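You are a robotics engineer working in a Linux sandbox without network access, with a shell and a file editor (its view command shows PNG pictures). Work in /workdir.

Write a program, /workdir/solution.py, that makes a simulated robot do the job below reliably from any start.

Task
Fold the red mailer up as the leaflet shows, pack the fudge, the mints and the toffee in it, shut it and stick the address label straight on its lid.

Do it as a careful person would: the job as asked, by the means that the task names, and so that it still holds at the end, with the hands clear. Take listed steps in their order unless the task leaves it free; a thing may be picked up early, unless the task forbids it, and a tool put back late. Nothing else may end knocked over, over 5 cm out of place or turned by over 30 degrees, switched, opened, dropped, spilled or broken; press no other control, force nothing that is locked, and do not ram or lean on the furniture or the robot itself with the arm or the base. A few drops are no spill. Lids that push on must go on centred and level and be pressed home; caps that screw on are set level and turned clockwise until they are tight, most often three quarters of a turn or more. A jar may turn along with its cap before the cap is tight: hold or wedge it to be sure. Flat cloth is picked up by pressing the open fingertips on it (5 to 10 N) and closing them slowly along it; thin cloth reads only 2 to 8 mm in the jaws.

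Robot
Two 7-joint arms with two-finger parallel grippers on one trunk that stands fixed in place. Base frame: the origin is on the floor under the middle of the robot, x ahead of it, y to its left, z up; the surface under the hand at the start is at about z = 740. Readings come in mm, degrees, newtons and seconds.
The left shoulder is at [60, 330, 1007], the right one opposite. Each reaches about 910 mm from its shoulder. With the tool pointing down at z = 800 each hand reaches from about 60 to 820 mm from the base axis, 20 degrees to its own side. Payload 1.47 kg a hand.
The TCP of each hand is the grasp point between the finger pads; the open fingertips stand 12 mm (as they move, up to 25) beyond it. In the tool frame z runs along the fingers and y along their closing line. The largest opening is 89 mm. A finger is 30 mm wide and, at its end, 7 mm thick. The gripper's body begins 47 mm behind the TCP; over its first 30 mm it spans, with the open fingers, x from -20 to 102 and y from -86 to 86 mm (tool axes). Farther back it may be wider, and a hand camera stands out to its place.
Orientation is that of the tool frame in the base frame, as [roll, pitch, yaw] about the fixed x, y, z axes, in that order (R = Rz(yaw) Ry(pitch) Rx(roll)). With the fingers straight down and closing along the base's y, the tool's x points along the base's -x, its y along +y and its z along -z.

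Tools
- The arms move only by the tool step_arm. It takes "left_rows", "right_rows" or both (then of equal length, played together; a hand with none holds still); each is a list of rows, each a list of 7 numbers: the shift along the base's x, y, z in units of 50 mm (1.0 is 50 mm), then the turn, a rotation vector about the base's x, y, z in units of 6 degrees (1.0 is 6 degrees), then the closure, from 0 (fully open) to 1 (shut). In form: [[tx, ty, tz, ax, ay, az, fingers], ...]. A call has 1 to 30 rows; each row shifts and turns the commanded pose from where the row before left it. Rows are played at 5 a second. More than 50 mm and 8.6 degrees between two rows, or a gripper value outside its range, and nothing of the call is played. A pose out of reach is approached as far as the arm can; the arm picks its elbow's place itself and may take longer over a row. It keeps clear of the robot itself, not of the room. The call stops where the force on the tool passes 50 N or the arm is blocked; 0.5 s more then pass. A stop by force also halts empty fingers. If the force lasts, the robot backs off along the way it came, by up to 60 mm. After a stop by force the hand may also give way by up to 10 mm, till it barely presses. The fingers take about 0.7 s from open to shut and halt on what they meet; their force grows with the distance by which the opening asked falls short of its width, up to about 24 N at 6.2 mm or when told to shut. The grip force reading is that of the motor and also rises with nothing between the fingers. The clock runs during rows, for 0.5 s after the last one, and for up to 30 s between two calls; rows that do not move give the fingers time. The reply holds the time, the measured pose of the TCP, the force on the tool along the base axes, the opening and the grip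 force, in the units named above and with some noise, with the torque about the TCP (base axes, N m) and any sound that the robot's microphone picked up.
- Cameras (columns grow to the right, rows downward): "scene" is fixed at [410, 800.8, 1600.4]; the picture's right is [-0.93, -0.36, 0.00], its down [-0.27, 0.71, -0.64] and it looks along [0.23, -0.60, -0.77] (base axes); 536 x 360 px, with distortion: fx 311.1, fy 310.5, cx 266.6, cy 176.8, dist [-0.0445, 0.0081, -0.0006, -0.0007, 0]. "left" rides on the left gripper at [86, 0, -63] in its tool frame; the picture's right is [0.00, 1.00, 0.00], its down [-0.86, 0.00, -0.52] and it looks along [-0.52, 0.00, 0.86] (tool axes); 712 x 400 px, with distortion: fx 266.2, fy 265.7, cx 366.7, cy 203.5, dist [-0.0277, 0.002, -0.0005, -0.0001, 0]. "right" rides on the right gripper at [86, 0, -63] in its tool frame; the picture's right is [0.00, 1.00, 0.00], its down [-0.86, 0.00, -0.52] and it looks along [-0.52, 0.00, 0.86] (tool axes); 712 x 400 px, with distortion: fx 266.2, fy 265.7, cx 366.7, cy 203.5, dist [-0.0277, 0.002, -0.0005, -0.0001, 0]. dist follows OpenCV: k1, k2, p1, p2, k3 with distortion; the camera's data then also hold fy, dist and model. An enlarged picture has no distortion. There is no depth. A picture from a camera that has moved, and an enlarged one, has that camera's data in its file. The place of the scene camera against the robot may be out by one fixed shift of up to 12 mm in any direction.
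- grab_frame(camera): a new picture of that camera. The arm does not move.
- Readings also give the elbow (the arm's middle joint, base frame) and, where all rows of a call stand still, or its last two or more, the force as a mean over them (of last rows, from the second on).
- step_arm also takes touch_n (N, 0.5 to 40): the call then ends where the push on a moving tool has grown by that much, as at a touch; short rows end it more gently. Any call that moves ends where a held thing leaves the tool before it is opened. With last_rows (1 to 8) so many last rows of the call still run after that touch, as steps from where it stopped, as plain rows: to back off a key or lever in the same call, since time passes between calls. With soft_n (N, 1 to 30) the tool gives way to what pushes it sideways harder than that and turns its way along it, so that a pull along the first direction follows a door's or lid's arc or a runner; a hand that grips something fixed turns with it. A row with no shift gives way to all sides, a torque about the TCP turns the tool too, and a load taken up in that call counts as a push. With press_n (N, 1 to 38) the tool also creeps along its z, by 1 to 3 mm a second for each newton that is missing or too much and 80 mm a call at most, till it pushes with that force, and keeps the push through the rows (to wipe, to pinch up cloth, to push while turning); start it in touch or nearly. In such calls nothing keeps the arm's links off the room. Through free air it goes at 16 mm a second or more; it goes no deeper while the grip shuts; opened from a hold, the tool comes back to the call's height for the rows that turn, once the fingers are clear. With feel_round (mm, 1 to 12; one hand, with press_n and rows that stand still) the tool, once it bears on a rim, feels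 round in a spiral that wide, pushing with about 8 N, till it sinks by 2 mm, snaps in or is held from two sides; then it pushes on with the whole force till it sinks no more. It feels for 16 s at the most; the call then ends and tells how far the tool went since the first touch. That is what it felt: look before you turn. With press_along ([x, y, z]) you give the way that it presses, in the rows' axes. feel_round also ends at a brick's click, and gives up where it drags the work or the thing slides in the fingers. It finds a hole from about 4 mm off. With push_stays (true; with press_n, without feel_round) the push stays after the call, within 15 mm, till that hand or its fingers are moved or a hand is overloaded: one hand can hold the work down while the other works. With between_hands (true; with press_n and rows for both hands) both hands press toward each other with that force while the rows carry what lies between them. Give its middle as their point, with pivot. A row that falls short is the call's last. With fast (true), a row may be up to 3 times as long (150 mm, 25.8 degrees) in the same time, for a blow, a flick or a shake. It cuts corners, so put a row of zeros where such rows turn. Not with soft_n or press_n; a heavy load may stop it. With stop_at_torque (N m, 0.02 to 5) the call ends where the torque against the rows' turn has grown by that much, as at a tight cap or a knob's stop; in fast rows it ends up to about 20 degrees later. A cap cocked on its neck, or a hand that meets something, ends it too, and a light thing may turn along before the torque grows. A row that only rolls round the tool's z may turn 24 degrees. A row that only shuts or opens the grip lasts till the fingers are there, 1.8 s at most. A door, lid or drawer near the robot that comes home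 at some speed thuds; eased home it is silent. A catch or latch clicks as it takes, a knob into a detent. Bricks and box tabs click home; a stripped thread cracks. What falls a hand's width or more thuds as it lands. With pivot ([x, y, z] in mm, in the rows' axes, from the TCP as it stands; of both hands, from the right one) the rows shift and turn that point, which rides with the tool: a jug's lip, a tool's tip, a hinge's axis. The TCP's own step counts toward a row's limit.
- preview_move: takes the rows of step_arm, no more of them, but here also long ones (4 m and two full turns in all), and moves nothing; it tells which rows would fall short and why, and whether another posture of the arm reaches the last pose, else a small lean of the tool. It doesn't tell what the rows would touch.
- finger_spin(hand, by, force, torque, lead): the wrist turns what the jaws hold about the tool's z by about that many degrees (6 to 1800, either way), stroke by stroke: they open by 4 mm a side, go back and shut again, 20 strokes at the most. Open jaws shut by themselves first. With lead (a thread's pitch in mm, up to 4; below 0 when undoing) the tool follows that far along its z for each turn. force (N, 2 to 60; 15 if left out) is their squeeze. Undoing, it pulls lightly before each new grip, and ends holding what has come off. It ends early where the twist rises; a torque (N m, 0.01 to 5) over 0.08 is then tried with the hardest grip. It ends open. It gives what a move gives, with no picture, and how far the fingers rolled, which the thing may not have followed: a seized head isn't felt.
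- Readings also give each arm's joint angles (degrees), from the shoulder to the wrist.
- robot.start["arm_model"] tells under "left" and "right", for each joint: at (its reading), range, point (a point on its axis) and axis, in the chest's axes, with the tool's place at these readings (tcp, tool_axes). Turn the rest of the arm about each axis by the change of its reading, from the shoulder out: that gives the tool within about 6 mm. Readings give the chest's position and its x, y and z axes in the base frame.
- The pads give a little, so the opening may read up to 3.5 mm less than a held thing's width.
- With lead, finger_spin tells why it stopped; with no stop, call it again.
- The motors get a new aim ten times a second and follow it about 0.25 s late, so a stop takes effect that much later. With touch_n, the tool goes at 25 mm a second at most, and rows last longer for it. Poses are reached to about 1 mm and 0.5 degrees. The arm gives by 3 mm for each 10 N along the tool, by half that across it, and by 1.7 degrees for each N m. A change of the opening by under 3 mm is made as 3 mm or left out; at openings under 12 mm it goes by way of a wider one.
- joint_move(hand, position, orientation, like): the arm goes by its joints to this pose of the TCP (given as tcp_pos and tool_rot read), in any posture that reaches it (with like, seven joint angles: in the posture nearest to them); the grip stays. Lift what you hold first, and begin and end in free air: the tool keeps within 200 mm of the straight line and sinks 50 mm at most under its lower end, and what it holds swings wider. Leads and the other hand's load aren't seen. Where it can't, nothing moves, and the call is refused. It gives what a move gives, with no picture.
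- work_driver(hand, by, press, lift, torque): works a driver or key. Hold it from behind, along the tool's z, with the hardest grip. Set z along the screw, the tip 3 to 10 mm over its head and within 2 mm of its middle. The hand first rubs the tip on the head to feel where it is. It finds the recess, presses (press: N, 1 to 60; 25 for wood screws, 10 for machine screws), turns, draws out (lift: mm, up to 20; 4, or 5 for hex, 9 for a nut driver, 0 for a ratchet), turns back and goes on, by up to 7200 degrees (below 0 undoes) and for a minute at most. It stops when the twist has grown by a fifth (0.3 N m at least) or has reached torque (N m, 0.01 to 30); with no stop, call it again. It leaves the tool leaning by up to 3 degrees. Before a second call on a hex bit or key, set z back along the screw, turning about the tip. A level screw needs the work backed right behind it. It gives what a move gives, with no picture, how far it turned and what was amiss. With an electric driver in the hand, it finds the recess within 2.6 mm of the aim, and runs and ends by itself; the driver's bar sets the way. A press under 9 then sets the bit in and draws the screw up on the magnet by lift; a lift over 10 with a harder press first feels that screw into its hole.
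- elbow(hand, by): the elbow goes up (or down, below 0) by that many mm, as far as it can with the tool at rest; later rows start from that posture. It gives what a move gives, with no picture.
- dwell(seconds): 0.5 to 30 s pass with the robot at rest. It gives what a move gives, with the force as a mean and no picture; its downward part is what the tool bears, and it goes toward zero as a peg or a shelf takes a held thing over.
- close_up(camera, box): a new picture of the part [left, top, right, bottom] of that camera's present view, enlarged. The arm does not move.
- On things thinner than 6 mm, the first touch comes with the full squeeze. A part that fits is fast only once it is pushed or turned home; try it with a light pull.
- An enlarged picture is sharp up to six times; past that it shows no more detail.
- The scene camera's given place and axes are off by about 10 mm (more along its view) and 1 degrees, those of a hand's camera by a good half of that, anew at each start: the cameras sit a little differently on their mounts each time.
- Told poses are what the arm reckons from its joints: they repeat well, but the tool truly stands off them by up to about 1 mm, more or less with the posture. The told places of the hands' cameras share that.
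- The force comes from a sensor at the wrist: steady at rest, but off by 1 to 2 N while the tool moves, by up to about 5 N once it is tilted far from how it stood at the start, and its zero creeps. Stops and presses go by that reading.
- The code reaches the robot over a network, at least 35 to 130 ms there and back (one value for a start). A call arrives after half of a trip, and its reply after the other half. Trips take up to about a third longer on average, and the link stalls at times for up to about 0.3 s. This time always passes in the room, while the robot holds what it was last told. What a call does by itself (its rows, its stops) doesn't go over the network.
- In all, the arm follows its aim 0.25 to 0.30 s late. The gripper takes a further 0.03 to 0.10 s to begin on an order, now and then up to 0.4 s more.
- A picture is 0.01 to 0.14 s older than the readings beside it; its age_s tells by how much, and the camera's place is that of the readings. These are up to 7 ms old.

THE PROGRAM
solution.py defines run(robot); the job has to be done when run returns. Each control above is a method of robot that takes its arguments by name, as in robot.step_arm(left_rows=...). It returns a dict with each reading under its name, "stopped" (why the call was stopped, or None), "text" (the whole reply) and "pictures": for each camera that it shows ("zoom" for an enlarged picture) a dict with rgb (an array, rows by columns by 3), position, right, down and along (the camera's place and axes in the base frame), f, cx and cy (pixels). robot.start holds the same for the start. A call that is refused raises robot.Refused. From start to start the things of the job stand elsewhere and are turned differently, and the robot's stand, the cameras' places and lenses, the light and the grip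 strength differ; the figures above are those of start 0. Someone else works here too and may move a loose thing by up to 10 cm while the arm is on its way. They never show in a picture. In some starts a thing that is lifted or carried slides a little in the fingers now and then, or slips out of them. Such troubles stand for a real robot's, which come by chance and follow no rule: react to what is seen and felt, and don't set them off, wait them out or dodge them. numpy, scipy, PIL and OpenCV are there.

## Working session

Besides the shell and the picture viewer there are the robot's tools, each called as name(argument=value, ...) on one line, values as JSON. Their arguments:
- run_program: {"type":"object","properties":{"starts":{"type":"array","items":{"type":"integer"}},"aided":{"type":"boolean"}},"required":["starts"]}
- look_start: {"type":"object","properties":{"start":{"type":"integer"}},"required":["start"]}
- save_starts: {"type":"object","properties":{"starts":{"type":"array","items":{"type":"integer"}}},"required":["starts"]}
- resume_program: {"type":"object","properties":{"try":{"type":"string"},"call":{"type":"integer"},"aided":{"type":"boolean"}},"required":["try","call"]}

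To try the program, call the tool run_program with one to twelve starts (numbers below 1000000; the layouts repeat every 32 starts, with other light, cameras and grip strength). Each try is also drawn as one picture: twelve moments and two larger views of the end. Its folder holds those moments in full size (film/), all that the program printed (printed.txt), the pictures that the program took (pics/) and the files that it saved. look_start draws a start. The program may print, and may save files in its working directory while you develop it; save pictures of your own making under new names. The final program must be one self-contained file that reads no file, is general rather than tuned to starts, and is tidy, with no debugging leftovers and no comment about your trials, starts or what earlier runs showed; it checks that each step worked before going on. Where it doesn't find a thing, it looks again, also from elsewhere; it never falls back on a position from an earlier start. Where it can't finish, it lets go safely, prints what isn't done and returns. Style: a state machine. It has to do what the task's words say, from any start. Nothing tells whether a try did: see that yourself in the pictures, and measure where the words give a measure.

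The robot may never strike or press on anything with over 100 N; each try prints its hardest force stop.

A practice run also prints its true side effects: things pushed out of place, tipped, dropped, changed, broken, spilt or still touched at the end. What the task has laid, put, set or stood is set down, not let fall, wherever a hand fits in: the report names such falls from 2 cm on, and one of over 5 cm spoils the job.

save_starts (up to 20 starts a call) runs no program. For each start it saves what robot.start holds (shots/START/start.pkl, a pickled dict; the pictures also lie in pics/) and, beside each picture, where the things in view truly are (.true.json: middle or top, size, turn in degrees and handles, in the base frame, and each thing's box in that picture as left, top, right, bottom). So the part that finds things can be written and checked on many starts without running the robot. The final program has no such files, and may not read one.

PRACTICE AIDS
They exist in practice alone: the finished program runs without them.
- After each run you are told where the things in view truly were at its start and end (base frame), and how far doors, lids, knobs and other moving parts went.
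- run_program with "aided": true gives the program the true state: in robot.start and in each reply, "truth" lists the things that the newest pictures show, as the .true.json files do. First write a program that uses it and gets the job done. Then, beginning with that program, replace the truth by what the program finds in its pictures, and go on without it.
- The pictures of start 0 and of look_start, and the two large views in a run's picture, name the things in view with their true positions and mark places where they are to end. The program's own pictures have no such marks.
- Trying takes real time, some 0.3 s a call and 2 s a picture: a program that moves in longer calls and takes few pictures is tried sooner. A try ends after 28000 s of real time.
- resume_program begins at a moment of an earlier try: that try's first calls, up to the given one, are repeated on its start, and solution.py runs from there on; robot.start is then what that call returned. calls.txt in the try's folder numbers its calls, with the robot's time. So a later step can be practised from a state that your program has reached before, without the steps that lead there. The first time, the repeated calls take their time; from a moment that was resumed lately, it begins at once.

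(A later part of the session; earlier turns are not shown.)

```bash
cd /workdir && awk '$1>=326 && $1<=371' runs/061_start8/log.txt | grep -v 'grab\|watch' | sed 's/step_ //' | cut -c1-130; cd runs/061_start8; ls pics | grep png | tail -6 | tr '\n' ' '; python3 - <<'EOF'
from PIL import Image
import numpy as np,glob
fs=sorted(glob.glob('pics/*.png'))[-4:]
ims=[np.asarray(Image.open(f).convert('RGB')) for f in fs]
Image.fromarray(np.vstack([np.hstack(ims[:2]),np.hstack(ims[2:])])).save('/workdir/pics/m.png')
EOF
```

```text
326 710s shut_lid:1643 crease_flap:1657 jaws:294 |r [ 10.  56. 183.] F[0. 0. 0.] g40.0
327 711s shut_lid:1643 crease_flap:1658 |r [ 30.  38. 243.] F[ 0. -0.  0.] g40.0
328 713s shut_lid:1643 crease_flap:1659 start:1204 bring:317 |r [ 252. -118.  320.] F[ 0. -0.  0.] g40.0
329 716s joint shut_lid:1643 crease_flap:1659 start:1204 bring:319 repose:327 |r [ 252. -117.  320.] F[ 0. -1.  0.] g40.0
330 719s shut_lid:1643 crease_flap:1659 start:1204 bring:322 |r [ -1.  56. 243.] F[1. 0. 0.] g0.0
331 724s shut_lid:1643 crease_flap:1660 |r [  0.  12. 182.] F[ 2. -2.  4.] g0.0
332 728s shut_lid:1643 crease_flap:1661 |r [ -0.  31. 182.] F[ 1. -2.  4.] g44.0
333 734s shut_lid:1647 |r [  0. -55.  76.] F[1. 0. 3.] g60.8
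334 736s shut_lid:1648 |r [  0. -53.  57.] F[2. 1. 7.] g62.0
335 737s shut_lid:1649 lift:1209 |r [  0. -55. 112.] F[ 1. -0.  0.] g60.4
336 739s shut_lid:1650 |l [-190.  100.  121.] F[ 0. -1. -0.] g50.0
340 746s stick_label:1670 hover:1165 bring:317 |r [ 252. -107.  319.] F[ 0. -0.  0.] g88.8
341 750s joint stick_label:1670 hover:1165 bring:319 repose:327 |r [ 252. -106.  320.] F[ 0. -0.  0.] g88.8
342 753s stick_label:1670 hover:1165 bring:322 |r [364. 245. 190.] F[1. 1. 0.] g88.8
344 758s stick_label:1675 bring:322 |r [335. 190. 130.] F[ 1. -0.  0.] g26.0
345 759s stick_label:1676 |r [340. 199.  71.] F[ 0. -0.  0.] g26.0
346 760s stick_label:1677 |r [355. 227.  71.] F[ 1. -1.  0.] g26.0
347 763s stick_label:1678 |r [359. 235.  85.] F[1. 1. 4.] g0.4
348 766s stick_label:1679 |r [358. 233. 126.] F[ 0. -0.  0.] g0.4
349 767s stick_label:1680 lift:1209 |r [358. 234. 166.] F[ 0. -0. -0.] g0.4
353 773s stick_label:1684 |r [ 20.  -7. 150.] F[-0. -1.  0.] g0.4
354 778s stick_label:1685 |r [ 21. -33.  74.] F[1. 0. 1.] g0.4
355 782s stick_label:1687 start:1204 bring:322 |l [-60.  40. 130.] F[ 0. -1. -0.] g0.0
356 783s stick_label:1687 start:1206 |l [20. 26. 80.] F[ 0. -1. -0.] g0.0
357 785s stick_label:1688 |l [21. 25. 66.] F[-0. -1.  2.] g0.0 q[146 -76 -97 105 -59 60 65]
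358 786s stick_label:1689 |r [ 21. -32.  76.] F[ 1.  0. -0.] g14.0
359 788s stick_label:1690 |r [ 21. -72. 107.] F[1. 0. 0.] g14.0
360 792s stick_label:1691 |r [171. -73. 184.] F[ 1. -0.  0.] g14.0
361 793s stick_label:1693 |l [19. 29. 71.] F[-0. -1. -0.] g0.0
362 794s stick_label:1694 |l [19. 31. 66.] F[-0. -0.  1.] g0.0 q[146 -76 -97 104 -58 60 64]
363 795s stick_label:1695 lift:1209 |l [19. 30. 77.] F[-0. -1. -0.] g0.0
364 796s stick_label:1693 |l [20. -1. 71.] F[-0. -1. -0.] g0.0
365 797s stick_label:1694 |l [21. -0. 65.] F[-0. -1.  1.] g0.0 q[144 -75 -97 111 -59 58 67]
366 798s stick_label:1695 lift:1209 |l [20. -1. 76.] F[-0. -1. -0.] g0.0
367 799s stick_label:1693 |l [ 19. -30.  72.] F[-0. -1. -0.] g0.0
368 800s stick_label:1694 |l [ 20. -30.  64.] F[-0. -1.  1.] g0.0 q[142 -73 -97 117 -60 54 70]
369 802s stick_label:1695 lift:1209 |l [ 19. -31.  75.] F[-0. -1. -0.] g0.0
390_right.png 394_right.png 402_right.png 404_left.png 423_left.png 424_right.png 
```

View /workdir/pics/m.png

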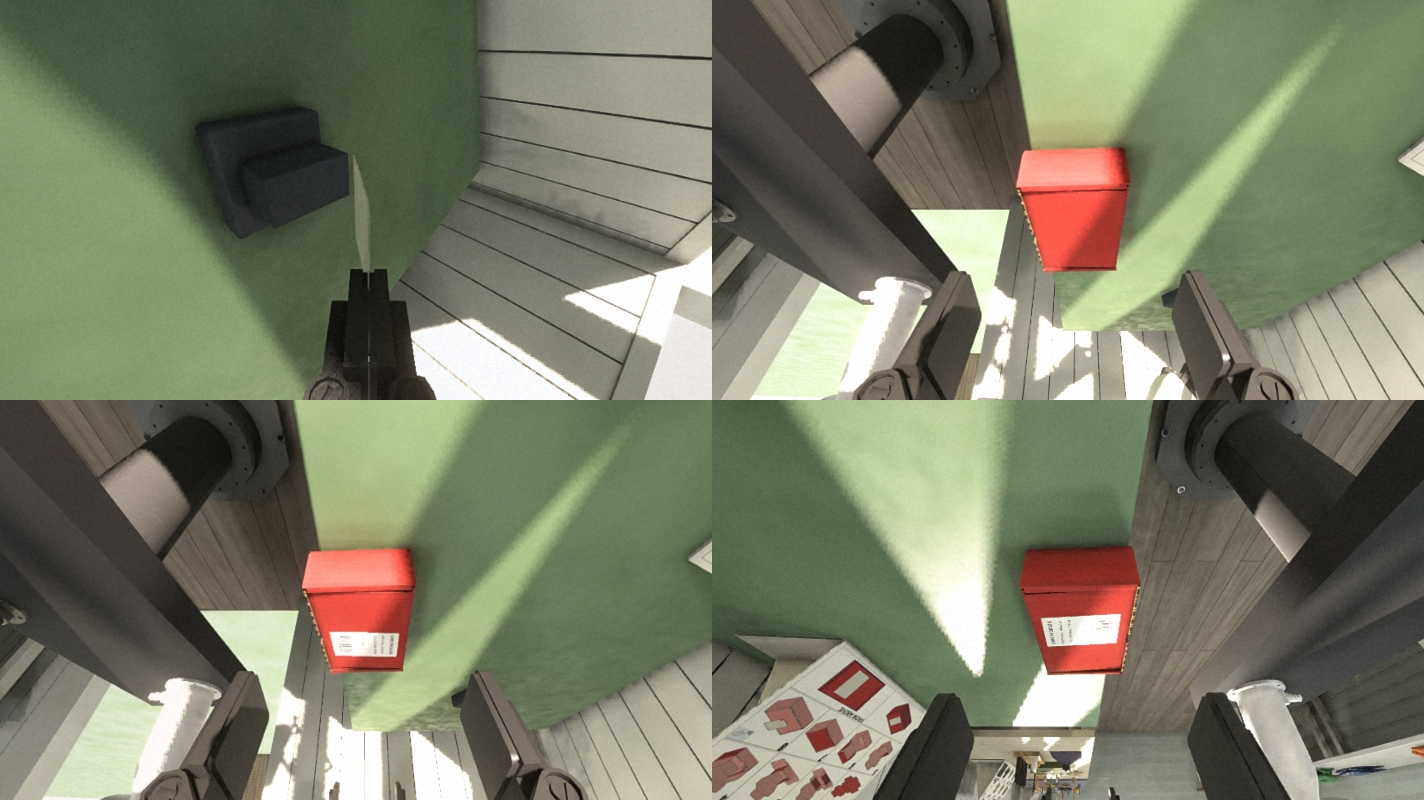

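```bash
cd /workdir && ls && wc -l src/*.py && cat src/g_job.py
```

```text
body.py
build.py
cal.pkl
data.py
dev.py
dry.py
ed.py
exp.sh
fitctl.py
fits.py
geo.py
kin.py
layouts.pkl
lib0.py
lib1.py
margins.py
margins2.py
mont.py
out.sh
paths.py
pics
reach.py
runs
shots
solution.py
src
src_057
start0
summ.py
t.py
tail_dev.py
tedge.py
tplan.py
vis.py
  140 src/a_base.py
  195 src/b_motion.py
   84 src/c_model.py
  279 src/d_sight.py
  201 src/e_paths.py
  160 src/f_plan.py
  649 src/g_job.py
 1708 total
# ------------------------------------------------------------------ the job

def either(crease, low, high):
    """The settings that a crease may have."""
    return [{crease: float(angle)} for angle in range(low, high + 1, 10)]


def wall_settings(wall):
    """The same for the front or back wall, whose ears splay out when it is folded far over."""
    return [{**setting, **{f"{hand} {wall} ear": ear for hand in HANDS}}
            for setting in either(wall, 0, 110) for ear in (0.0, -20.0, -40.0)]


class Cell:
    """What is known about the things on the table, and the looks and small moves that all steps share."""

    def __init__(self, robot):
        self.robot, self.hands = robot, Hands(robot)
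        self.mounts = {hand: np.zeros(6) for hand in HANDS}
        self.box = self.edge = self.easel = self.label = None
        self.sweets, self.packed, self.unsure = {}, [], []

    # ---- what is where

    @property
    def frame(self):
        return frame_of(self.box)

    def of(self, hand, poses):
        """Poses of the mailer's frame for this hand."""
        return self.frame.place(poses, SIDE[hand])

    def edge_v(self):
        """Where the table's edge runs in the mailer's frame."""
        return self.edge[0] + self.edge[1] * self.box["y"] - self.box["x"]

    def within(self, state):
        """Where a thing lies in the mailer's frame."""
        return self.frame.local(frame_of(state).origin)[:2]

    def inside(self, state):
        return (np.abs(self.within(state)) < [85, 40]).all()

    def fixed(self):
        return ([Obstacle(self.easel, 275, 0.25)] if self.easel is not None else []) + (
            [block(self.label, STAND)] if self.label else [])

    def loose(self, but=None):
        return [block(state, SWEETS[name]) for name, state in self.sweets.items() if name not in self.packed + [but]]

    def panels(self):
        return [Obstacle(np.vstack([face.rim + 2 * face.skin, face.rim - 2 * face.skin])[:, :2],
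                         face.rim[:, 2].max() - TABLE) for face in mailer_faces(self.box)]

    def near(self, state, reach=170):
        return np.hypot(GRID[..., 0] - state["x"], GRID[..., 1] - state["y"]) < reach

    def open_table(self):
        where = on_table(self.edge)
        if self.easel is not None:
            where &= Obstacle(self.easel, 275).distances(np.dstack([GRID, np.zeros(GRID.shape[:2])])) > 10
        return where

    # ---- looking

    def view(self, hand):
        return View(self.robot.grab_frame(camera=hand)["pictures"][hand], self.mounts[hand])

    def look(self, poses, high=130):
        self.hands.bring({hand: [pose] for hand, pose in poses.items()}, high)
        return [self.view(hand) for hand in poses]

    def look_round(self, poses):
        return [view for pose in poses for view in self.look({hand: ROOM.place(pose, SIDE[hand]) for hand in HANDS}, 290)]

    def watch(self, hands=HANDS, glance=()):
        """Look at the mailer again: it may have been moved, and the creases that were worked on have changed."""
        glances = [self.view(hand) for hand in glance]
        for pose in (WATCH, WATCH_HIGH, None):
            if pose:
                middle = square(*self.frame.world([0, 40, 0])[:2] - [40, 0])
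                views = self.look({hand: middle.place(pose, SIDE[hand]) for hand in hands})
            elif hands == HANDS:
                views = self.look_round(SURVEY[1:])
            box, met = fit_mailer(views + glances * (pose is WATCH), self.box, self.unsure)
            if met > 0.45:
                moved, self.box = self.frame.offset(frame_of(box))[0], box
                if moved < 60 or not pose:
                    self.unsure = []
                    return views
        raise Trouble("the mailer isn't where it was")

    def find_things(self, views):
        where = self.open_table()
        for name in SWEETS:
            found = name not in self.packed and find_sweet(views, name, where)
            if found:
                self.sweets[name] = found
        self.label = find_label(views, where) or self.label
        return self.label and len(self.sweets) == len(SWEETS)

    def hover(self, find, state, plan):
        """Look at a thing from where its plan starts, till it is found to lie where the plan expects it."""
        for _ in range(4):
            hand, poses = plan(state)
            self.hands.bring({hand: poses}, self.clear_height(hand, poses[0]))
            seen = find([self.view(hand)], self.near(state) & self.open_table())
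            if not seen:
                seen = find(self.look_round(SURVEY + SEARCH), self.open_table())
                if not seen:
                    break
            elif math.hypot(seen["x"] - state["x"], seen["y"] - state["y"]) < 25:
                return seen, hand
            state = seen
        raise Trouble("a thing isn't to be found")

    # ---- choosing

    def rating(self, hand, poses, obstacles):
        return min(self.hands.ease(hand, poses), room(swept(poses), obstacles))

    def clear_height(self, hand, goal):
        """How high the hand has to go on its way to this pose."""
        obstacles = self.panels() + self.fixed()
        return next((high for high in (130, 170, 220)
                     if room(swept(over(self.hands.aim[hand], goal, high)[:2]), obstacles) > 20), 270)

    def worker(self, work, support=None):
        """The hand that has more room for this work while the other one gives that support."""
        def rated(hand):
            ratings = [self.rating(hand, self.of(hand, work), self.fixed())]
            if support:
                ratings.append(self.rating(OTHER[hand], self.of(OTHER[hand], support), self.fixed()))
            return sorted(ratings)

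        return max((RIGHT, LEFT), key=rated)

    # ---- small moves

    def follow(self, hand, poses, **options):
        return self.hands.move({hand: self.of(hand, poses)}, **options)

    def start(self, hand, poses, then=(), high=130):
        """Go to the first of the poses and on through the others, in a posture that also suits what follows."""
        self.hands.bring({hand: self.of(hand, [*poses, *then])}, high)
        if poses[1:]:
            self.follow(hand, poses[1:])

    def lift(self, hand, height=60):
        self.hands.move({hand: self.hands.by(hand, z=height)})

    def drag(self, ways, force):
        """Press the fingertips on what lies under them and take it along; then make up for the arms' give."""
        hands = self.hands
        hands.move({hand: hands.by(hand, z=-12) for hand in ways}, step=4, touch_n=2)
        pressing = {"press_n": force, "press_along": [0, 0, -1]}
        hands.move({hand: hands.aim[hand] for hand in ways}, wait=5, **pressing)

        def level(hand, pose):
            return shifted(pose, z=hands.aim[hand].tip[2] - pose.tip[2])

        hands.move({hand: [level(hand, pose) for pose in way] for hand, way in ways.items()},
                   step=12, twist=3, wait=1, **pressing)
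        lags = {hand: np.clip(way[-1].tip - hands.measured(hand).tip, -6, 6)[:2] for hand, way in ways.items()}
        hands.move({hand: level(hand, shifted(way[-1], *lags[hand])) for hand, way in ways.items()}, wait=1, **pressing)
        hands.move({hand: hands.by(hand, z=60) for hand in ways})

    def overfold(self, hand, end, first, target):
        """Fold a wall down by steps till it is so far over that it will spring back to upright."""
        angle = first
        for _ in range(9):
            self.follow(hand, [overfold(end, angle)], step=4, wait=1)
            reached = overfold_angle(end, self.frame.local(self.hands.measured(hand).tip))
            if reached > target - 1 or self.hands.force(hand)[2] > 34:
                return
            angle += min(12, 1.3 * (target - reached))

    def grip(self, hand, astride, shut, high):
        """Take hold of an upright panel."""
        self.start(hand, astride[:1], astride, high)
        if self.follow(hand, astride[1:], touch_n=9):
            raise Trouble("a finger has landed on the card")
        self.follow(hand, [shut], step=1, wait=3)
        if not 1 < self.hands.gap(hand) < 9:
            raise Trouble("the fingers haven't got the card")

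    def fold(self, hand, approach, fold, leave):
        self.start(hand, approach, fold + leave)
        self.follow(hand, fold, step=12, wait=2)
        self.follow(hand, leave, step=20)

    def sweet_finder(self, name):
        return lambda views, where: find_sweet(views, name, where)

    def slide_aside(self, name, busy):
        """Slide a sweet to where it is out of the way and can be gripped."""
        size = SWEETS[name]

        def way(state):
            goal = parking_place(state, size, busy, self.loose(name) + self.panels(), self.fixed(), self.edge)
            return slide_way(state, goal), goal

        def plan(state):
            poses = way(state)[0]
            return (LEFT if state["y"] > self.box["y"] else RIGHT), [shifted(poses[0], gap=OPEN)] + poses

        state, hand = self.hover(self.sweet_finder(name), self.sweets[name], plan)
        poses, goal = way(state)
        self.hands.move({hand: [poses[0], shifted(poses[1], z=4)]})
        self.drag({hand: poses[2:3]}, 4)
        self.hands.move({hand: shifted(poses[3], gap=OPEN)}, wait=1)
        self.sweets[name] = find_sweet([self.view(hand)], name, self.near(goal, 260) & self.open_table()) or goal

    def retreat(self):
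        """Set down a sweet or let go of the card, and draw both hands back along their fingers."""
        hands = self.hands
        for hand in HANDS:
            hands.resync(hand)
            if hands.aim[hand].gap < 1 < hands.gap(hand):
                if hands.gap(hand) > 15:
                    hands.move({hand: hands.by(hand, z=TABLE + 3 - hands.aim[hand].tip[2])}, step=5, touch_n=4)
                hands.jaws(hand, min(OPEN, max(26, hands.gap(hand) + 8)))
            if hands.aim[hand].tip[2] < TABLE + 200:
                hands.move({hand: hands.by(hand, *(-70 * hands.aim[hand].axes[:, 2]))}, step=20)


class Job(Cell):
    """A state machine. `decide` checks what has been achieved and names the step that is due."""

    def __init__(self, robot):
        super().__init__(robot)
        self.places, self.labelled = None, False
        self.done, self.visits = set(), Counter()

    def run(self):
        state = self.decide
        while state:
            try:
                state = state()
            except (Trouble, self.robot.Refused, ValueError, cv2.error) as trouble:
                print(f"{state.__name__}: {trouble}")
                self.visits["trouble"] += 1
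                state = self.recover if self.visits["trouble"] < 12 else None
        self.finish()

    def goals(self):
        """What is to be done, in its order: the words for it, whether it holds, and the step towards it."""
        def folded(part, least):
            return all(self.box[crease] > least for crease in CREASES if crease.endswith(part))

        return (("find the things", lambda: self.places, self.survey),
                ("raise the back wall", lambda: folded("back", 76), self.raise_back),
                ("raise the front wall", lambda: folded("front", 76), self.raise_front),
                ("fold the ears", lambda: folded("ear", 40), self.fold_ears),
                ("fold the side walls", lambda: folded("outer", 80), self.fold_side),
                ("pack the sweets", lambda: len(self.packed) == len(SWEETS), self.pack),
                ("fold the wings", lambda: folded("wing", 70), self.fold_wing),
                ("shut the lid", lambda: folded("lid", 85), self.shut_lid),
                ("stick on the label", lambda: self.labelled, self.stick_label))

    def decide(self):
        for goal, holds, step in self.goals():
            if goal not in self.done and not holds():
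                self.visits[goal] += 1
                return step if self.visits[goal] <= 9 else None
            self.done.add(goal)
        return None

    def check(self):
        self.watch()
        return self.decide

    def recover(self):
        self.retreat()
        return self.check if self.places else self.decide

    def finish(self):
        try:
            self.retreat()
            self.hands.bring({hand: [ROOM.place(REST, SIDE[hand])] for hand in HANDS}, 270)
        except (Trouble, self.robot.Refused) as trouble:
            print(f"finish: {trouble}")
        left = [goal for goal, _, _ in self.goals() if goal not in self.done]
        print("Not done: " + ", ".join(left) if left else "The mailer is packed, shut and labelled.")

    # ---- getting ready

    def survey(self):
        views = self.look_round(SURVEY)
        if find_blank(views) is None:
            views += self.look_round(SEARCH)
        blank = find_blank(views)
        if blank is None:
            raise Trouble("no flat mailer is to be seen")
        self.box, met = calibrate(views, self.mounts, blank)
        self.edge = find_table_edge(views[4:])
        if met < 0.4 or self.edge is None:
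            raise Trouble("the mailer or the table's edge can't be made out")
        self.easel = find_easel(views, self.box, on_table(self.edge))
        if not self.find_things(views) and not self.find_things(views + self.look_round(SEARCH)):
            raise Trouble("a sweet or the label isn't to be seen")
        self.places = work_places(self.edge, self.fixed())
        return self.decide

    def in_place(self):
        shift, angle = self.frame.offset(self.places[0])
        return shift < 14 and angle < 2.5 and -6 < self.edge_v() - OVERHANG < 4

    def clear_table(self):
        """Slide the sweets out of the way of the blank and of the hands."""
        first, second = self.places
        route = drag_route(self.box, first, self.edge, self.fixed(), self.loose())
        busy = np.vstack([mailer_swept(self.box, route + [second]), work_points(second, BOX_WORK)])
        for name in sorted(self.sweets, key=lambda name: -abs(self.sweets[name]["y"])):
            if self.visits[name] < 2 and room(busy, [block(self.sweets[name], SWEETS[name])]) < 5:
                self.visits[name] += 1
                self.slide_aside(name, busy)
                return self.clear_table
        return self.place_blank

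    def place_blank(self):
        """Two fingertips drag the blank square to the table's edge, with its front wall overhanging.

        They slip a little, so they aim beyond the goal when a short drag has not sufficed.
        """
        goal, short = self.places[0], 0
< truncated lines 370-403 >
...er, [level], step=3, wait=1)
        self.follow(holder, [seesaw(edge, tilt) for tilt in (9, 18, 27)], twist=3, wait=2)
        self.follow(hand, UNDER_LID[1:], step=15)
        self.follow(holder, [seesaw(edge, tilt) for tilt in (18, 9, 0, -3)], twist=3, wait=1)
        hands.press(holder, 16, stay=True)
        self.follow(hand, LID_ARC[:5], step=12, wait=1)
        self.follow(hand, LID_ARC[3::-1] + [BESIDE_LID], step=20)
        hands.move({holder: [hands.by(holder, z=60), self.of(holder, aside)]})
        return self.check

    def crease_back(self):
        """The back wall is folded far over, so that it springs back to upright."""
        behind = swung(LID_ARC[0], np.array([0, 59, 0]), turn(x=self.box["back"] - 48))._replace(axes=LIFTER)
        way = [shifted(behind, 105), behind] + [pose for pose in BACK_WALL_DOWN[1:] if pose.tip[1] < behind.tip[1]]
        hand = self.worker(way + BACK_WALL_FREE, ON_SIDE_PANEL)
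        self.unsure = [wall_settings("back")]
        self.start(OTHER[hand], ON_SIDE_PANEL)
        self.hands.press(OTHER[hand], 22, stay=True)
        self.start(hand, way[:1], way + BACK_WALL_FREE)
        self.follow(hand, way[1:-1], step=15)
        self.follow(hand, way[-1:], step=8)
        self.overfold(hand, 1, 135, 158)
        self.follow(hand, BACK_WALL_FREE, step=15)
        return self.check

    def raise_front(self):
        overhangs = -95 < self.edge_v() < -54 and self.frame.offset(self.places[0])[1] < 10
        return self.crease_front if overhangs or self.box["front"] > 30 else self.place_blank

    def crease_front(self):
        """A finger scoops the front wall up from below the table's edge and folds it far over."""
        hand = self.worker(TO_FRONT + SCOOP + FRONT_WALL_UP, ON_FLOOR)
        self.unsure = [wall_settings("front")]
        self.start(OTHER[hand], ON_FLOOR, high=200)
        self.hands.press(OTHER[hand], 25, stay=True)
        self.start(hand, TO_FRONT, SCOOP + FRONT_WALL_UP + FRONT_WALL_FREE)
        self.follow(hand, SCOOP, step=4)
        self.follow(hand, FRONT_WALL_UP, step=6)
        self.overfold(hand, -1, 150, 164)
        self.follow(hand, FRONT_WALL_FREE, step=12)
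        self.follow(OTHER[hand], ON_FLOOR[1::-1])
        return self.check

    # ---- ears and side walls

    def hold_in_place(self, hand):
        """Grip the front wall, and slide the mailer to where both arms have room if it isn't there."""
        self.grip(hand, ASTRIDE_FRONT, GRIP_FRONT, 130)
        shift, angle = self.frame.offset(self.places[1])
        if shift > 20 or angle > 6:
            frames = frames_along([self.frame, self.places[1]])
            self.hands.move({hand: [frame.place(GRIP_FRONT, SIDE[hand]) for frame in frames]}, step=15, wait=1)
            self.box.update(x=frames[-1].x, y=frames[-1].y, yaw=frames[-1].yaw)
            self.watch([OTHER[hand]])

    def let_go_front(self, hand):
        self.hands.jaws(hand, 30, wait=2)
        self.follow(hand, [shifted(GRIP_FRONT, 30, 0, 90, 30)])

    def fold_ears(self):
        hand = RIGHT if min(self.box["right back ear"], self.box["right front ear"]) <= 40 else LEFT
        self.hold_in_place(OTHER[hand])
        self.unsure = [[{ear: 90.0}] + either(ear, -50, 10) for ear in (f"{hand} back ear", f"{hand} front ear")]
        for end in (1, -1):
            self.fold(hand, *ear_fold(end))
        self.square_back(hand)
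        self.let_go_front(OTHER[hand])
        return self.check

    def square_back(self, hand):
        """Push the back wall upright, so that its ears lie on the floor."""
        self.unsure.append(either("back", 70, 90))
        self.start(hand, BEHIND_LID[:1], BEHIND_LID)
        self.follow(hand, BEHIND_LID[1:], step=20, wait=3)
        self.follow(hand, BEHIND_LID[1::-1], step=30)

    def fold_side(self):
        """A side panel is rolled over the ears and latched, while the other hand holds the front wall."""
        hand = LEFT if self.box["left outer"] <= 80 else RIGHT
        self.hold_in_place(OTHER[hand])
        self.unsure = [[side_wall(hand, *angles)
                        for angles in (LATCHED, (55, 37, 68), (40, 37, 68), (45, 0, 0), (0, 0, 0))]]
        if self.box["back"] < 86:
            self.square_back(hand)
        if self.box[f"{hand} inner"] < 35:
            self.roll_side(hand)
        else:
            way = side_again(self.box[f"{hand} outer"])
            self.start(hand, way[:1], way + SIDE_IN + OFF_SIDE)
            self.follow(hand, way[1:], step=10, wait=1)
        self.follow(hand, SIDE_IN[:-1], step=3)
        self.latch(hand)
        self.follow(hand, OFF_SIDE[:1], wait=2)
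        self.follow(hand, OFF_SIDE[1:])
        self.let_go_front(OTHER[hand])
        self.watch(glance=[hand])
        if self.box[f"{hand} outer"] > 80:
            self.box.update(side_wall(hand, *LATCHED))
        return self.decide

    def roll_side(self, hand):
        """The holding hand tips the mailer a little, so that a finger gets under the flat side panel."""
        holder = OTHER[hand]
        level, side = self.hands.aim[holder], SIDE[holder]
        tipped = swung(level, self.frame.world([103 * side, 0, 0]), turn(*self.frame.axes[:, 1] * 6 * side))
        self.start(hand, TO_SIDE[:1], TO_SIDE + UNDER_SIDE + SIDE_UP + SIDE_OVER + SIDE_IN + OFF_SIDE)
        self.hands.move({hand: self.of(hand, TO_SIDE[1]), holder: tipped})
        self.hands.move({hand: self.of(hand, UNDER_SIDE), holder: [tipped, tipped, level]}, step=15)
        self.follow(hand, SIDE_UP, step=20, wait=1)
        self.follow(hand, SIDE_OVER, step=10, wait=1)

    def latch(self, hand):
        """The jaws squeeze the tabs over their slots, then hold the wall loosely while the palm presses it home."""
        hands = self.hands
        hands.heard = ""
        for gap, force in ((9.8, 12), (10.3, 12), (9.2, 12), (9.8, 18), (10.6, 18), (8.6, 18)):
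            self.follow(hand, SIDE_IN[-2:], step=8, wait=3)
            hands.jaws(hand, PALM_ON_SIDE.gap)
            self.follow(hand, [PALM_ON_SIDE], step=6, wait=1)
            hands.jaws(hand, gap, wait=3)
            hands.press(hand, force, rows=8)
            hands.move({hand: hands.by(hand, gap=15)}, wait=3, press_n=force, press_along=[0, 0, -1])
            if "click" in hands.heard:
                hands.press(hand, 22)
                return

    # ---- packing

    def carry_way(self, hand, grasp, u):
        """From a grasp round the upright lid to above a place in the mailer."""
        way = [shifted(grasp, z=95, gap=0)]
        beside, behind, _ = self.frame.local(grasp.tip) * [SIDE[hand], 1, 1]
        if behind > 59:
            way.append(way[0]._replace(tip=self.frame.world([max(beside, 270) * SIDE[hand], behind, 100])))
        if beside > 110 or behind > 59:
            way.append(self.of(hand, BESIDE_BOX))
        return way + [self.of(hand, at(u, 3, 100, PACKER))]

    def best_grasp(self, name, state):
        """The hand for a sweet, its way down to it and into the mailer, and how much room that leaves."""
        hand = LEFT if state["y"] > self.box["y"] else RIGHT
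        obstacles = self.fixed() + self.loose(name) + self.panels()
        ways = [(way + self.carry_way(hand, way[-1], 0), room(swept(way), obstacles))
                for way in grasps(state, SWEETS[name])]
        return hand, *max(((way, min(clearance, self.hands.ease(hand, way))) for way, clearance in ways),
                          key=lambda rated: min(15, rated[1]) - rated[0][0].axes[0, 0])

    def pick(self, hand, name):
        """Grip a sweet by its narrow sides."""
        hands, size = self.hands, SWEETS[name]
        way = max(grasps(self.sweets[name], size), key=lambda way: way[0].axes[:, 0] @ hands.aim[hand].axes[:, 0])
        hands.move({hand: way[:2]})
        if hands.move({hand: way[2]}, step=5, touch_n=7):
            raise Trouble(f"the fingers have landed on the {name}")
        hands.jaws(hand, size[1])
        hands.jaws(hand, 0, wait=2)
        if abs(hands.gap(hand) - size[1]) > 6:
            hands.jaws(hand, way[2].gap)
            raise Trouble(f"the fingers haven't got the {name}")

    def carry(self, hand, name, u):
        """Set the gripped sweet down in the mailer; if it meets a wall, try a little to either side."""
        hands = self.hands
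        hands.move({hand: self.carry_way(hand, hands.aim[hand], u)}, step=30, carrying=True)
        self.sweets[name].update(x=hands.aim[hand].tip[0], y=hands.aim[hand].tip[1])
        for v in (3, 11, -5, 19, -13):
            if hands.gap(hand) < 10:
                raise Trouble(f"the {name} slipped out")
            self.follow(hand, [at(u, v, 72, PACKER)])
            self.follow(hand, [at(u, v, 3, PACKER)], step=5, touch_n=4)
            if hands.aim[hand].tip[2] < TABLE + 30:
                break
        else:
            self.follow(hand, [at(u, v, 100, PACKER), BESIDE_BOX], step=30)
            self.sweets[name].update(x=hands.aim[hand].tip[0], y=hands.aim[hand].tip[1])
            raise Trouble(f"the {name} doesn't go in")
        hands.jaws(hand, SWEETS[name][1] + 6, wait=2)
        hands.move({hand: [hands.by(hand, z=70), self.of(hand, at(u, -10, 120, PACKER, 70))]}, step=25, wait=1)

    def pack(self):
        """Two sweets go in side by side and are pushed apart; the narrowest goes between them."""
        name = min((name for name in SWEETS if name not in self.packed), key=lambda name: name == "mints")
        hand, _, rating = self.best_grasp(name, self.sweets[name])
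        if rating < 4 and self.visits[name + " freed"] < 2:
            self.visits[name + " freed"] += 1
            self.slide_aside(name, work_points(self.frame, BOX_WORK))
            return self.pack
        taken = [self.within(self.sweets[other])[0] for other in self.packed]
        if len(taken) == 2:
            self.start(hand, SPREAD[:2], high=200)
            self.follow(hand, SPREAD[2:-2], step=3, wait=2)
            self.follow(hand, SPREAD[-2:])
            self.watch()
        self.sweets[name], hand = self.hover(self.sweet_finder(name), self.sweets[name],
                                             lambda state: self.best_grasp(name, state)[:2])
        if not self.inside(self.sweets[name]):
            self.pick(hand, name)
            self.carry(hand, name, 0 if len(taken) == 2 else -37 * np.sign(taken[0]) * SIDE[hand] if taken else 37)
            seen = find_sweet([self.view(hand)], name, self.near(self.box, 110))
            if not seen or not self.inside(seen):
                raise Trouble(f"the {name} isn't in the mailer")
            self.sweets[name] = seen
        self.packed.append(name)
        return self.check

    # ---- the lid

    def fold_wing(self):
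        hand = RIGHT if self.box["right wing"] <= 70 else LEFT
        holder = OTHER[hand]
        self.unsure = [either(f"{hand} wing", -20, 110)]
        self.grip(holder, ASTRIDE_FLAP, shifted(ASTRIDE_FLAP[-1], gap=0), 270)
        self.fold(hand, *wing_fold())
        self.hands.jaws(holder, 50, wait=2)
        self.follow(holder, [ASTRIDE_FLAP[0], shifted(ASTRIDE_FLAP[0], 150, -40)])
        return self.check

    def shut_lid(self):
        """One hand backs the mailer; the other creases the flap, tucks it in and presses the lid home."""
        hand = self.worker(FLAP_DOWN + FLAP_HELD + tuck(0), BACKSTOP)
        holder, lid, flap = OTHER[hand], self.box["lid"], self.box["flap"]
        self.unsure = [[{"lid": lid, "flap": flap} for lid, flap in ((91.0, 88.0), (60.0, 50.0), (25.0, 55.0), (0.0, 10.0))]]
        self.start(holder, BACKSTOP)
        if flap < 40:
            self.crease_flap(hand)
        else:
            astride = astride_corner(lid, flap, gap=38)
            self.start(hand, [shifted(astride, z=35), astride], tuck(lid), high=270)
        self.follow(hand, tuck(lid), step=6, wait=1)
        self.follow(hand, [ON_LID], step=5, touch_n=14)
        self.lift(hand)
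        self.follow(holder, [shifted(BACKSTOP[-1], v=25), BACKSTOP[0]])
        return self.check

    def crease_flap(self, hand):
        """The flap is kinked in the jaws and pressed down level; there the jaws open astride its crease."""
        self.grip(hand, ASTRIDE_FLAP, kink(0, 0), 270)
        self.follow(hand, KINK, step=6, twist=5, wait=1)
        self.hands.jaws(hand, 40)
        self.follow(hand, [shifted(KINK[-1], 20, -18, 60, 40)])
        self.start(hand, FLAP_DOWN[:1], FLAP_DOWN + FLAP_HELD + tuck(0), high=270)
        self.follow(hand, FLAP_DOWN[1:], step=6, wait=1)
        self.follow(hand, FLAP_HELD, step=3, wait=1)

    # ---- the label

    def stick_label(self):
        """One hand peels the label off its stand and lays it on the lid; the other presses it down."""
        hands = self.hands
        hand = LEFT if self.label["y"] > self.box["y"] else RIGHT
        helper, side = OTHER[hand], SIDE[hand]
        self.label, _ = self.hover(find_label, self.label, lambda label: (hand, [frame_of(label).place(OVER_LABEL, side)]))
        stand = frame_of(self.label)
        axes = max((tool(camera, 0, -lean) for lean in (45, 35, 25) for camera in (180, 0)), key=lambda axes: min(
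            8, hands.ease(hand, stand.place(label_pick(axes), side) + self.of(hand, label_lay(axes, side)))))
        pick, lay = stand.place(label_pick(axes), side), label_lay(axes, side)
        hands.bring({hand: pick + self.of(hand, lay)}, 160)
        hands.move({hand: pick[1]}, step=25)
        hands.move({hand: pick[2]}, step=8, wait=1)
        hands.move({hand: pick[3]}, step=2, wait=3)
        hands.move({hand: hands.by(hand, z=45)}, step=4)
        self.lift(hand, 40)
        if fit_label([self.view(hand)], self.label):
            raise Trouble("the label has stayed on its stand")
        self.watch([helper])
        self.follow(hand, lay[:1], step=25)
        self.follow(hand, lay[1:], step=4, wait=1)
        u = LABEL_SPOT * SIDE[helper]
        self.start(helper, [at(u + 80, 40, 130, SMOOTHER), at(u, 25, 80, SMOOTHER)])
        self.follow(helper, [at(u, 25, 55, SMOOTHER)], step=4, touch_n=4)
        self.follow(hand, [shifted(lay[-1], z=2, gap=14)], wait=3)
        self.follow(hand, [shifted(lay[-1], 0, -25, 14, 14), shifted(lay[-1], 0, -40, 32, 14)], step=8)
        self.follow(hand, [shifted(lay[-1], 150, -40, 110, 14)._replace(axes=tool(90))])
        for v in (30, 0, -30):
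            self.follow(helper, [at(u, v, 72, SMOOTHER)])
            self.follow(helper, [at(u, v, 50, SMOOTHER)], step=4, touch_n=7)
            self.lift(helper, 12)
        return self.check_label

    def check_label(self):
        """A label that sticks askew can't be put right."""
        views = self.watch()
        x, y, _ = self.frame.world([LABEL_SPOT, 0, 0])
        seen = fit_label(views, {"x": x, "y": y, "z": LID_TOP, "yaw": self.box["yaw"]})
        self.labelled = bool(seen) and abs(wrap(seen["yaw"] - self.box["yaw"], 180)) < 6
        return None if seen and not self.labelled else self.decide


def run(robot):
    Job(robot).run()
```

```bash
cd /workdir && sed -n 365,405p src/g_job.py && cat src/b_motion.py
```

```text
        self.follow(hand, LID_ARC[:5], step=12, wait=1)
        self.follow(hand, LID_ARC[3::-1] + [BESIDE_LID], step=20)
        hands.move({holder: [hands.by(holder, z=60), self.of(holder, aside)]})
        return self.check

    def crease_back(self):
        """The back wall is folded far over, so that it springs back to upright."""
        behind = swung(LID_ARC[0], np.array([0, 59, 0]), turn(x=self.box["back"] - 48))._replace(axes=LIFTER)
        way = [shifted(behind, 105), behind] + [pose for pose in BACK_WALL_DOWN[1:] if pose.tip[1] < behind.tip[1]]
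        hand = self.worker(way + BACK_WALL_FREE, ON_SIDE_PANEL)
        self.unsure = [wall_settings("back")]
        self.start(OTHER[hand], ON_SIDE_PANEL)
        self.hands.press(OTHER[hand], 22, stay=True)
        self.start(hand, way[:1], way + BACK_WALL_FREE)
        self.follow(hand, way[1:-1], step=15)
        self.follow(hand, way[-1:], step=8)
        self.overfold(hand, 1, 135, 158)
        self.follow(hand, BACK_WALL_FREE, step=15)
        return self.check

    def raise_front(self):
        overhangs = -95 < self.edge_v() < -54 and self.frame.offset(self.places[0])[1] < 10
        return self.crease_front if overhangs or self.box["front"] > 30 else self.place_blank

    def crease_front(self):
        """A finger scoops the front wall up from below the table's edge and folds it far over."""
        hand = self.worker(TO_FRONT + SCOOP + FRONT_WALL_UP, ON_FLOOR)
        self.unsure = [wall_settings("front")]
        self.start(OTHER[hand], ON_FLOOR, high=200)
        self.hands.press(OTHER[hand], 25, stay=True)
        self.start(hand, TO_FRONT, SCOOP + FRONT_WALL_UP + FRONT_WALL_FREE)
        self.follow(hand, SCOOP, step=4)
        self.follow(hand, FRONT_WALL_UP, step=6)
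        self.overfold(hand, -1, 150, 164)
        self.follow(hand, FRONT_WALL_FREE, step=12)
        self.follow(OTHER[hand], ON_FLOOR[1::-1])
        return self.check

    # ---- ears and side walls

    def hold_in_place(self, hand):
# ------------------------------------------------------------------ arms

class Arm:
    """Kinematics of one arm, worked out for many postures at once."""

    def __init__(self, start, hand):
        model, chest = start["arm_model"][hand], np.array(start["chest position"])
        self.side = SIDE[hand]
        self.zero = np.array(model["at"])
        self.low, self.high = np.array(model["range"], float).T
        self.points = np.array(model["point"]) + chest
        self.axes = np.array(model["axis"]) / np.linalg.norm(model["axis"], axis=1)[:, None]
        self.cross = np.array([np.cross(np.eye(3), axis) for axis in self.axes])
        self.tcp, self.tool = np.array(model["tcp"]) + chest, np.array(model["tool_axes"]).T

    def forward(self, joints):
        """TCP, tool axes, joint points and joint axes of each posture."""
        angles = np.radians(joints - self.zero)[..., None, None]
        turns = np.eye(3) + np.sin(angles) * self.cross + (1 - np.cos(angles)) * (self.cross @ self.cross)
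        rotation, shift = np.tile(np.eye(3), (len(joints), 1, 1)), np.zeros((len(joints), 3))
        points, axes = [], []
        for k, (point, axis) in enumerate(zip(self.points, self.axes)):
            points.append(rotation @ point + shift)
            axes.append(rotation @ axis)
            rotation = rotation @ turns[:, k]
            shift = points[-1] - rotation @ point
        return rotation @ self.tcp + shift, rotation @ self.tool, np.stack(points, 1), np.stack(axes, 1)

    def step(self, joints, pose, pull=None):
        """The smallest joint step towards a pose, as the arm's own controller takes it."""
        tcp, axes, points, joint_axes = self.forward(joints)
        jacobian = np.concatenate([np.cross(joint_axes, tcp[:, None] - points), 200 * joint_axes], 2)
        error = np.hstack([tcp_of(pose) - tcp,
                           200 * Rotation.from_matrix(pose.axes @ axes.transpose(0, 2, 1)).as_rotvec()])
        rows = jacobian.transpose(0, 2, 1)
        inverse = jacobian @ np.linalg.inv(rows @ jacobian + 25 * np.eye(6))
        change = np.degrees(inverse @ error[..., None])
        if pull is not None:
            change += (np.eye(7) - inverse @ rows) @ pull[..., None]
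        change = change[..., 0] / np.maximum(1, np.abs(change).max(1) / 15)
        return np.clip(joints + change, self.low, self.high), np.linalg.norm(error, axis=1), points

    def postures(self, pose):
        """Postures for a pose, with the elbow from upright to far out and the hand rolled either way."""
        likes = np.array([[20 - 0.9 * swing, -10 + 0.3 * swing, swing, 120, 0, 60, roll]
                          for swing in (-150, -125, -105, -85, -60, -30, 0, 25) for roll in (-110, 110)], float)
        joints = likes
        for k in range(45):
            joints, _, _ = self.step(joints, pose, 0.3 * (likes - joints) * [1, 1, 1, 0, 0, 0, 0] if k < 35 else None)
        return joints

    def margins(self, joints, poses):
        """For each posture, how far it keeps from any limit while the tool follows the poses."""
        worst = np.full(len(joints), 30.0)
        for pose in densely(poses, 35, 7):
            for _ in range(3):
                joints, error, points = self.step(joints, pose)
            elbow = points[:, 3]
            worst = np.min([worst, (joints - self.low).min(1), (self.high - joints).min(1),
                            2 * (175 - joints[:, 3]), joints[:, 3] - 25, 12 + np.abs(joints[:, 5]), 40 - 30 * error,
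                            (-self.side * elbow[:, 1] - 110) / 3, (elbow[:, 2] - TABLE - 170) / 3], 0)
        return worst


def home_pose(hand, like, spin=0):
    """A pose in free air on the hand's own side, spun about as the given one."""
    return Pose(np.array([390, -260 * SIDE[hand], TABLE + 320]), tool(lean_and_spin(like.axes)[1] + spin), like.gap)


def over(start, end, high):
    """The way up to this height above the table, across and down again."""
    return [shifted(pose, z=max(0, TABLE + high - pose.tip[2])) for pose in (start, end)] + [end]


class Hands:
    """Moves both hands through poses and keeps track of what was commanded."""

    def __init__(self, robot):
        self.robot, self.reading = robot, robot.start
        self.arms = {hand: Arm(robot.start, hand) for hand in HANDS}
        self.aim = {hand: self.measured(hand) for hand in HANDS}
        self.heard = ""

    def gap(self, hand):
        return min(OPEN, max(0.0, self.reading[hand + "_finger_gap"]))

    def force(self, hand):
        return np.array(self.reading.get(hand + "_mean force", self.reading[hand + "_force"]), float)

    def joints(self, hand):
        return np.array([self.reading[hand + "_joint angles"]], float)

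    def measured(self, hand, gap=None):
        axes = Rotation.from_euler("xyz", self.reading[hand + "_tool_rot"], degrees=True).as_matrix()
        gap = self.gap(hand) if gap is None else gap
        return Pose(np.array(self.reading[hand + "_tcp_pos"]) + axes[:, 2] * finger_reach(gap), axes, gap)

    def resync(self, hand):
        """Take the aim from the readings, allowing for how the arm gives under load."""
        pose = self.measured(hand, self.aim[hand].gap)
        load = pose.axes.T @ self.force(hand)
        give = pose.axes @ (load * [0.15, 0.15, 0.33]) if np.linalg.norm(load) > 2.5 else 0
        self.aim[hand] = pose._replace(tip=pose.tip - give)

    def move(self, ways, step=45, twist=8.4, wait=0, carrying=False, **options):
        """Take each hand through its poses, in step with the other.

        True if a touch, or the loss of what is carried, ended the move early.
        """
        ways = {hand: [way] if isinstance(way, Pose) else list(way) for hand, way in ways.items()}
        length = max(map(len, ways.values())) + wait
        ways = {hand: way + way[-1:] * (length - len(way)) for hand, way in ways.items()}
        while any(ways.values()):
            paths = {hand: [self.aim[hand]] for hand in ways}
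            for poses in zip(*ways.values()):
                legs = [(path[-1], pose) for path, pose in zip(paths.values(), poses)]
                count = max(steps_needed(*leg, step, twist) for leg in legs)
                for path, leg in zip(paths.values(), legs):
                    path += between(*leg, count)
            done, touched = self.play({hand: path[1:31] for hand, path in paths.items()}, options)
            if touched or carrying and "left the tool" in self.reading["text"]:
                return True
            ways = {hand: path[done + 1:] for hand, path in paths.items()}
        return False

    def play(self, paths, options):
        """One call of step_arm. Tells how many of the poses are behind it and whether a touch ended it."""
        rows = {hand + "_rows": [[*((tcp_of(b) - tcp_of(a)) / 50).tolist(),
                                  *(turn_vector(b.axes @ a.axes.T) / 6).tolist(),
                                  min(1.0, max(0.0, 1 - float(b.gap) / OPEN))]
                                 for a, b in zip([self.aim[hand]] + path, path)] for hand, path in paths.items()}
        self.reading = self.robot.step_arm(**rows, **options)
        text, stopped = self.reading["text"], self.reading["stopped"]
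        self.heard += " ".join(re.findall(r"heard: (.*)", text))
        row = re.search(r"stopped in row (\d+)", text)
        done = int(row.group(1)) - 1 if row else len(next(iter(paths.values())))
        short = re.search(r"short by ([\d.]+) mm and ([\d.]+) deg", text)
        for hand, path in paths.items():
            self.aim[hand] = path[min(done, len(path) - 1)]
            if stopped or short or "press_n" in options:
                self.resync(hand)
        if short and max(map(float, short.groups())) > 4:
            raise Trouble("a pose is out of reach")
        if not stopped or "left the tool" in text:
            return done, False
        if "touch_n" in options:
            return done, True
        raise Trouble("an arm was stopped: " + str(stopped))

    def by(self, hand, x=0.0, y=0.0, z=0.0, gap=None):
        return shifted(self.aim[hand], x, y, z, gap)

    def jaws(self, hand, gap, wait=1):
        self.move({hand: self.by(hand, gap=gap)}, wait=wait)

    def press(self, hand, force, stay=False, rows=6):
        """Push straight down; with `stay` the push lasts until that hand moves again."""
        self.move({hand: self.aim[hand]}, wait=rows, press_n=force, press_along=[0, 0, -1],
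                  **({"push_stays": True} if stay else {}))

    def ease(self, hand, poses):
        """How far the arm keeps from its limits along the poses, in the posture that suits them best."""
        arm, home = self.arms[hand], home_pose(hand, poses[0])
        return arm.margins(arm.postures(home), [home] + over(home, poses[0], 130) + poses).max()

    def bring(self, plans, high=130):
        """Lift each hand to this height and take it to the first of its poses, in a posture fit for them all."""
        ways = {}
        for hand, poses in plans.items():
            arm, way = self.arms[hand], over(self.aim[hand], poses[0], high)
            margin = arm.margins(self.joints(hand), [self.aim[hand]] + way + poses)[0]
            if margin < 8:
                home = home_pose(hand, poses[0])._replace(gap=self.aim[hand].gap)
                joints = arm.postures(home)
                margins = arm.margins(joints, [home] + over(home, poses[0], high) + poses)
                if margins.max() > margin + 2:
                    self.move({hand: max(([way[0], home_pose(hand, self.aim[hand], spin)] for spin in (0, 35, -35)),
                                         key=lambda out: min(8, arm.margins(self.joints(hand), out)[0]))})
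                    self.repose(hand, home, joints[margins.argmax()])
                    way = over(home, poses[0], high)
            ways[hand] = way
        self.move(ways, wait=1)
        for hand in ways:
            self.resync(hand)

    def repose(self, hand, pose, joints):
        self.reading = self.robot.joint_move(
            hand=hand, position=tcp_of(pose).tolist(), like=joints.tolist(),
            orientation=Rotation.from_matrix(pose.axes).as_euler("xyz", degrees=True).tolist())
        self.aim[hand] = pose
        self.resync(hand)
        if self.reading["stopped"]:
            raise Trouble("an arm was stopped: " + str(self.reading["stopped"]))
```

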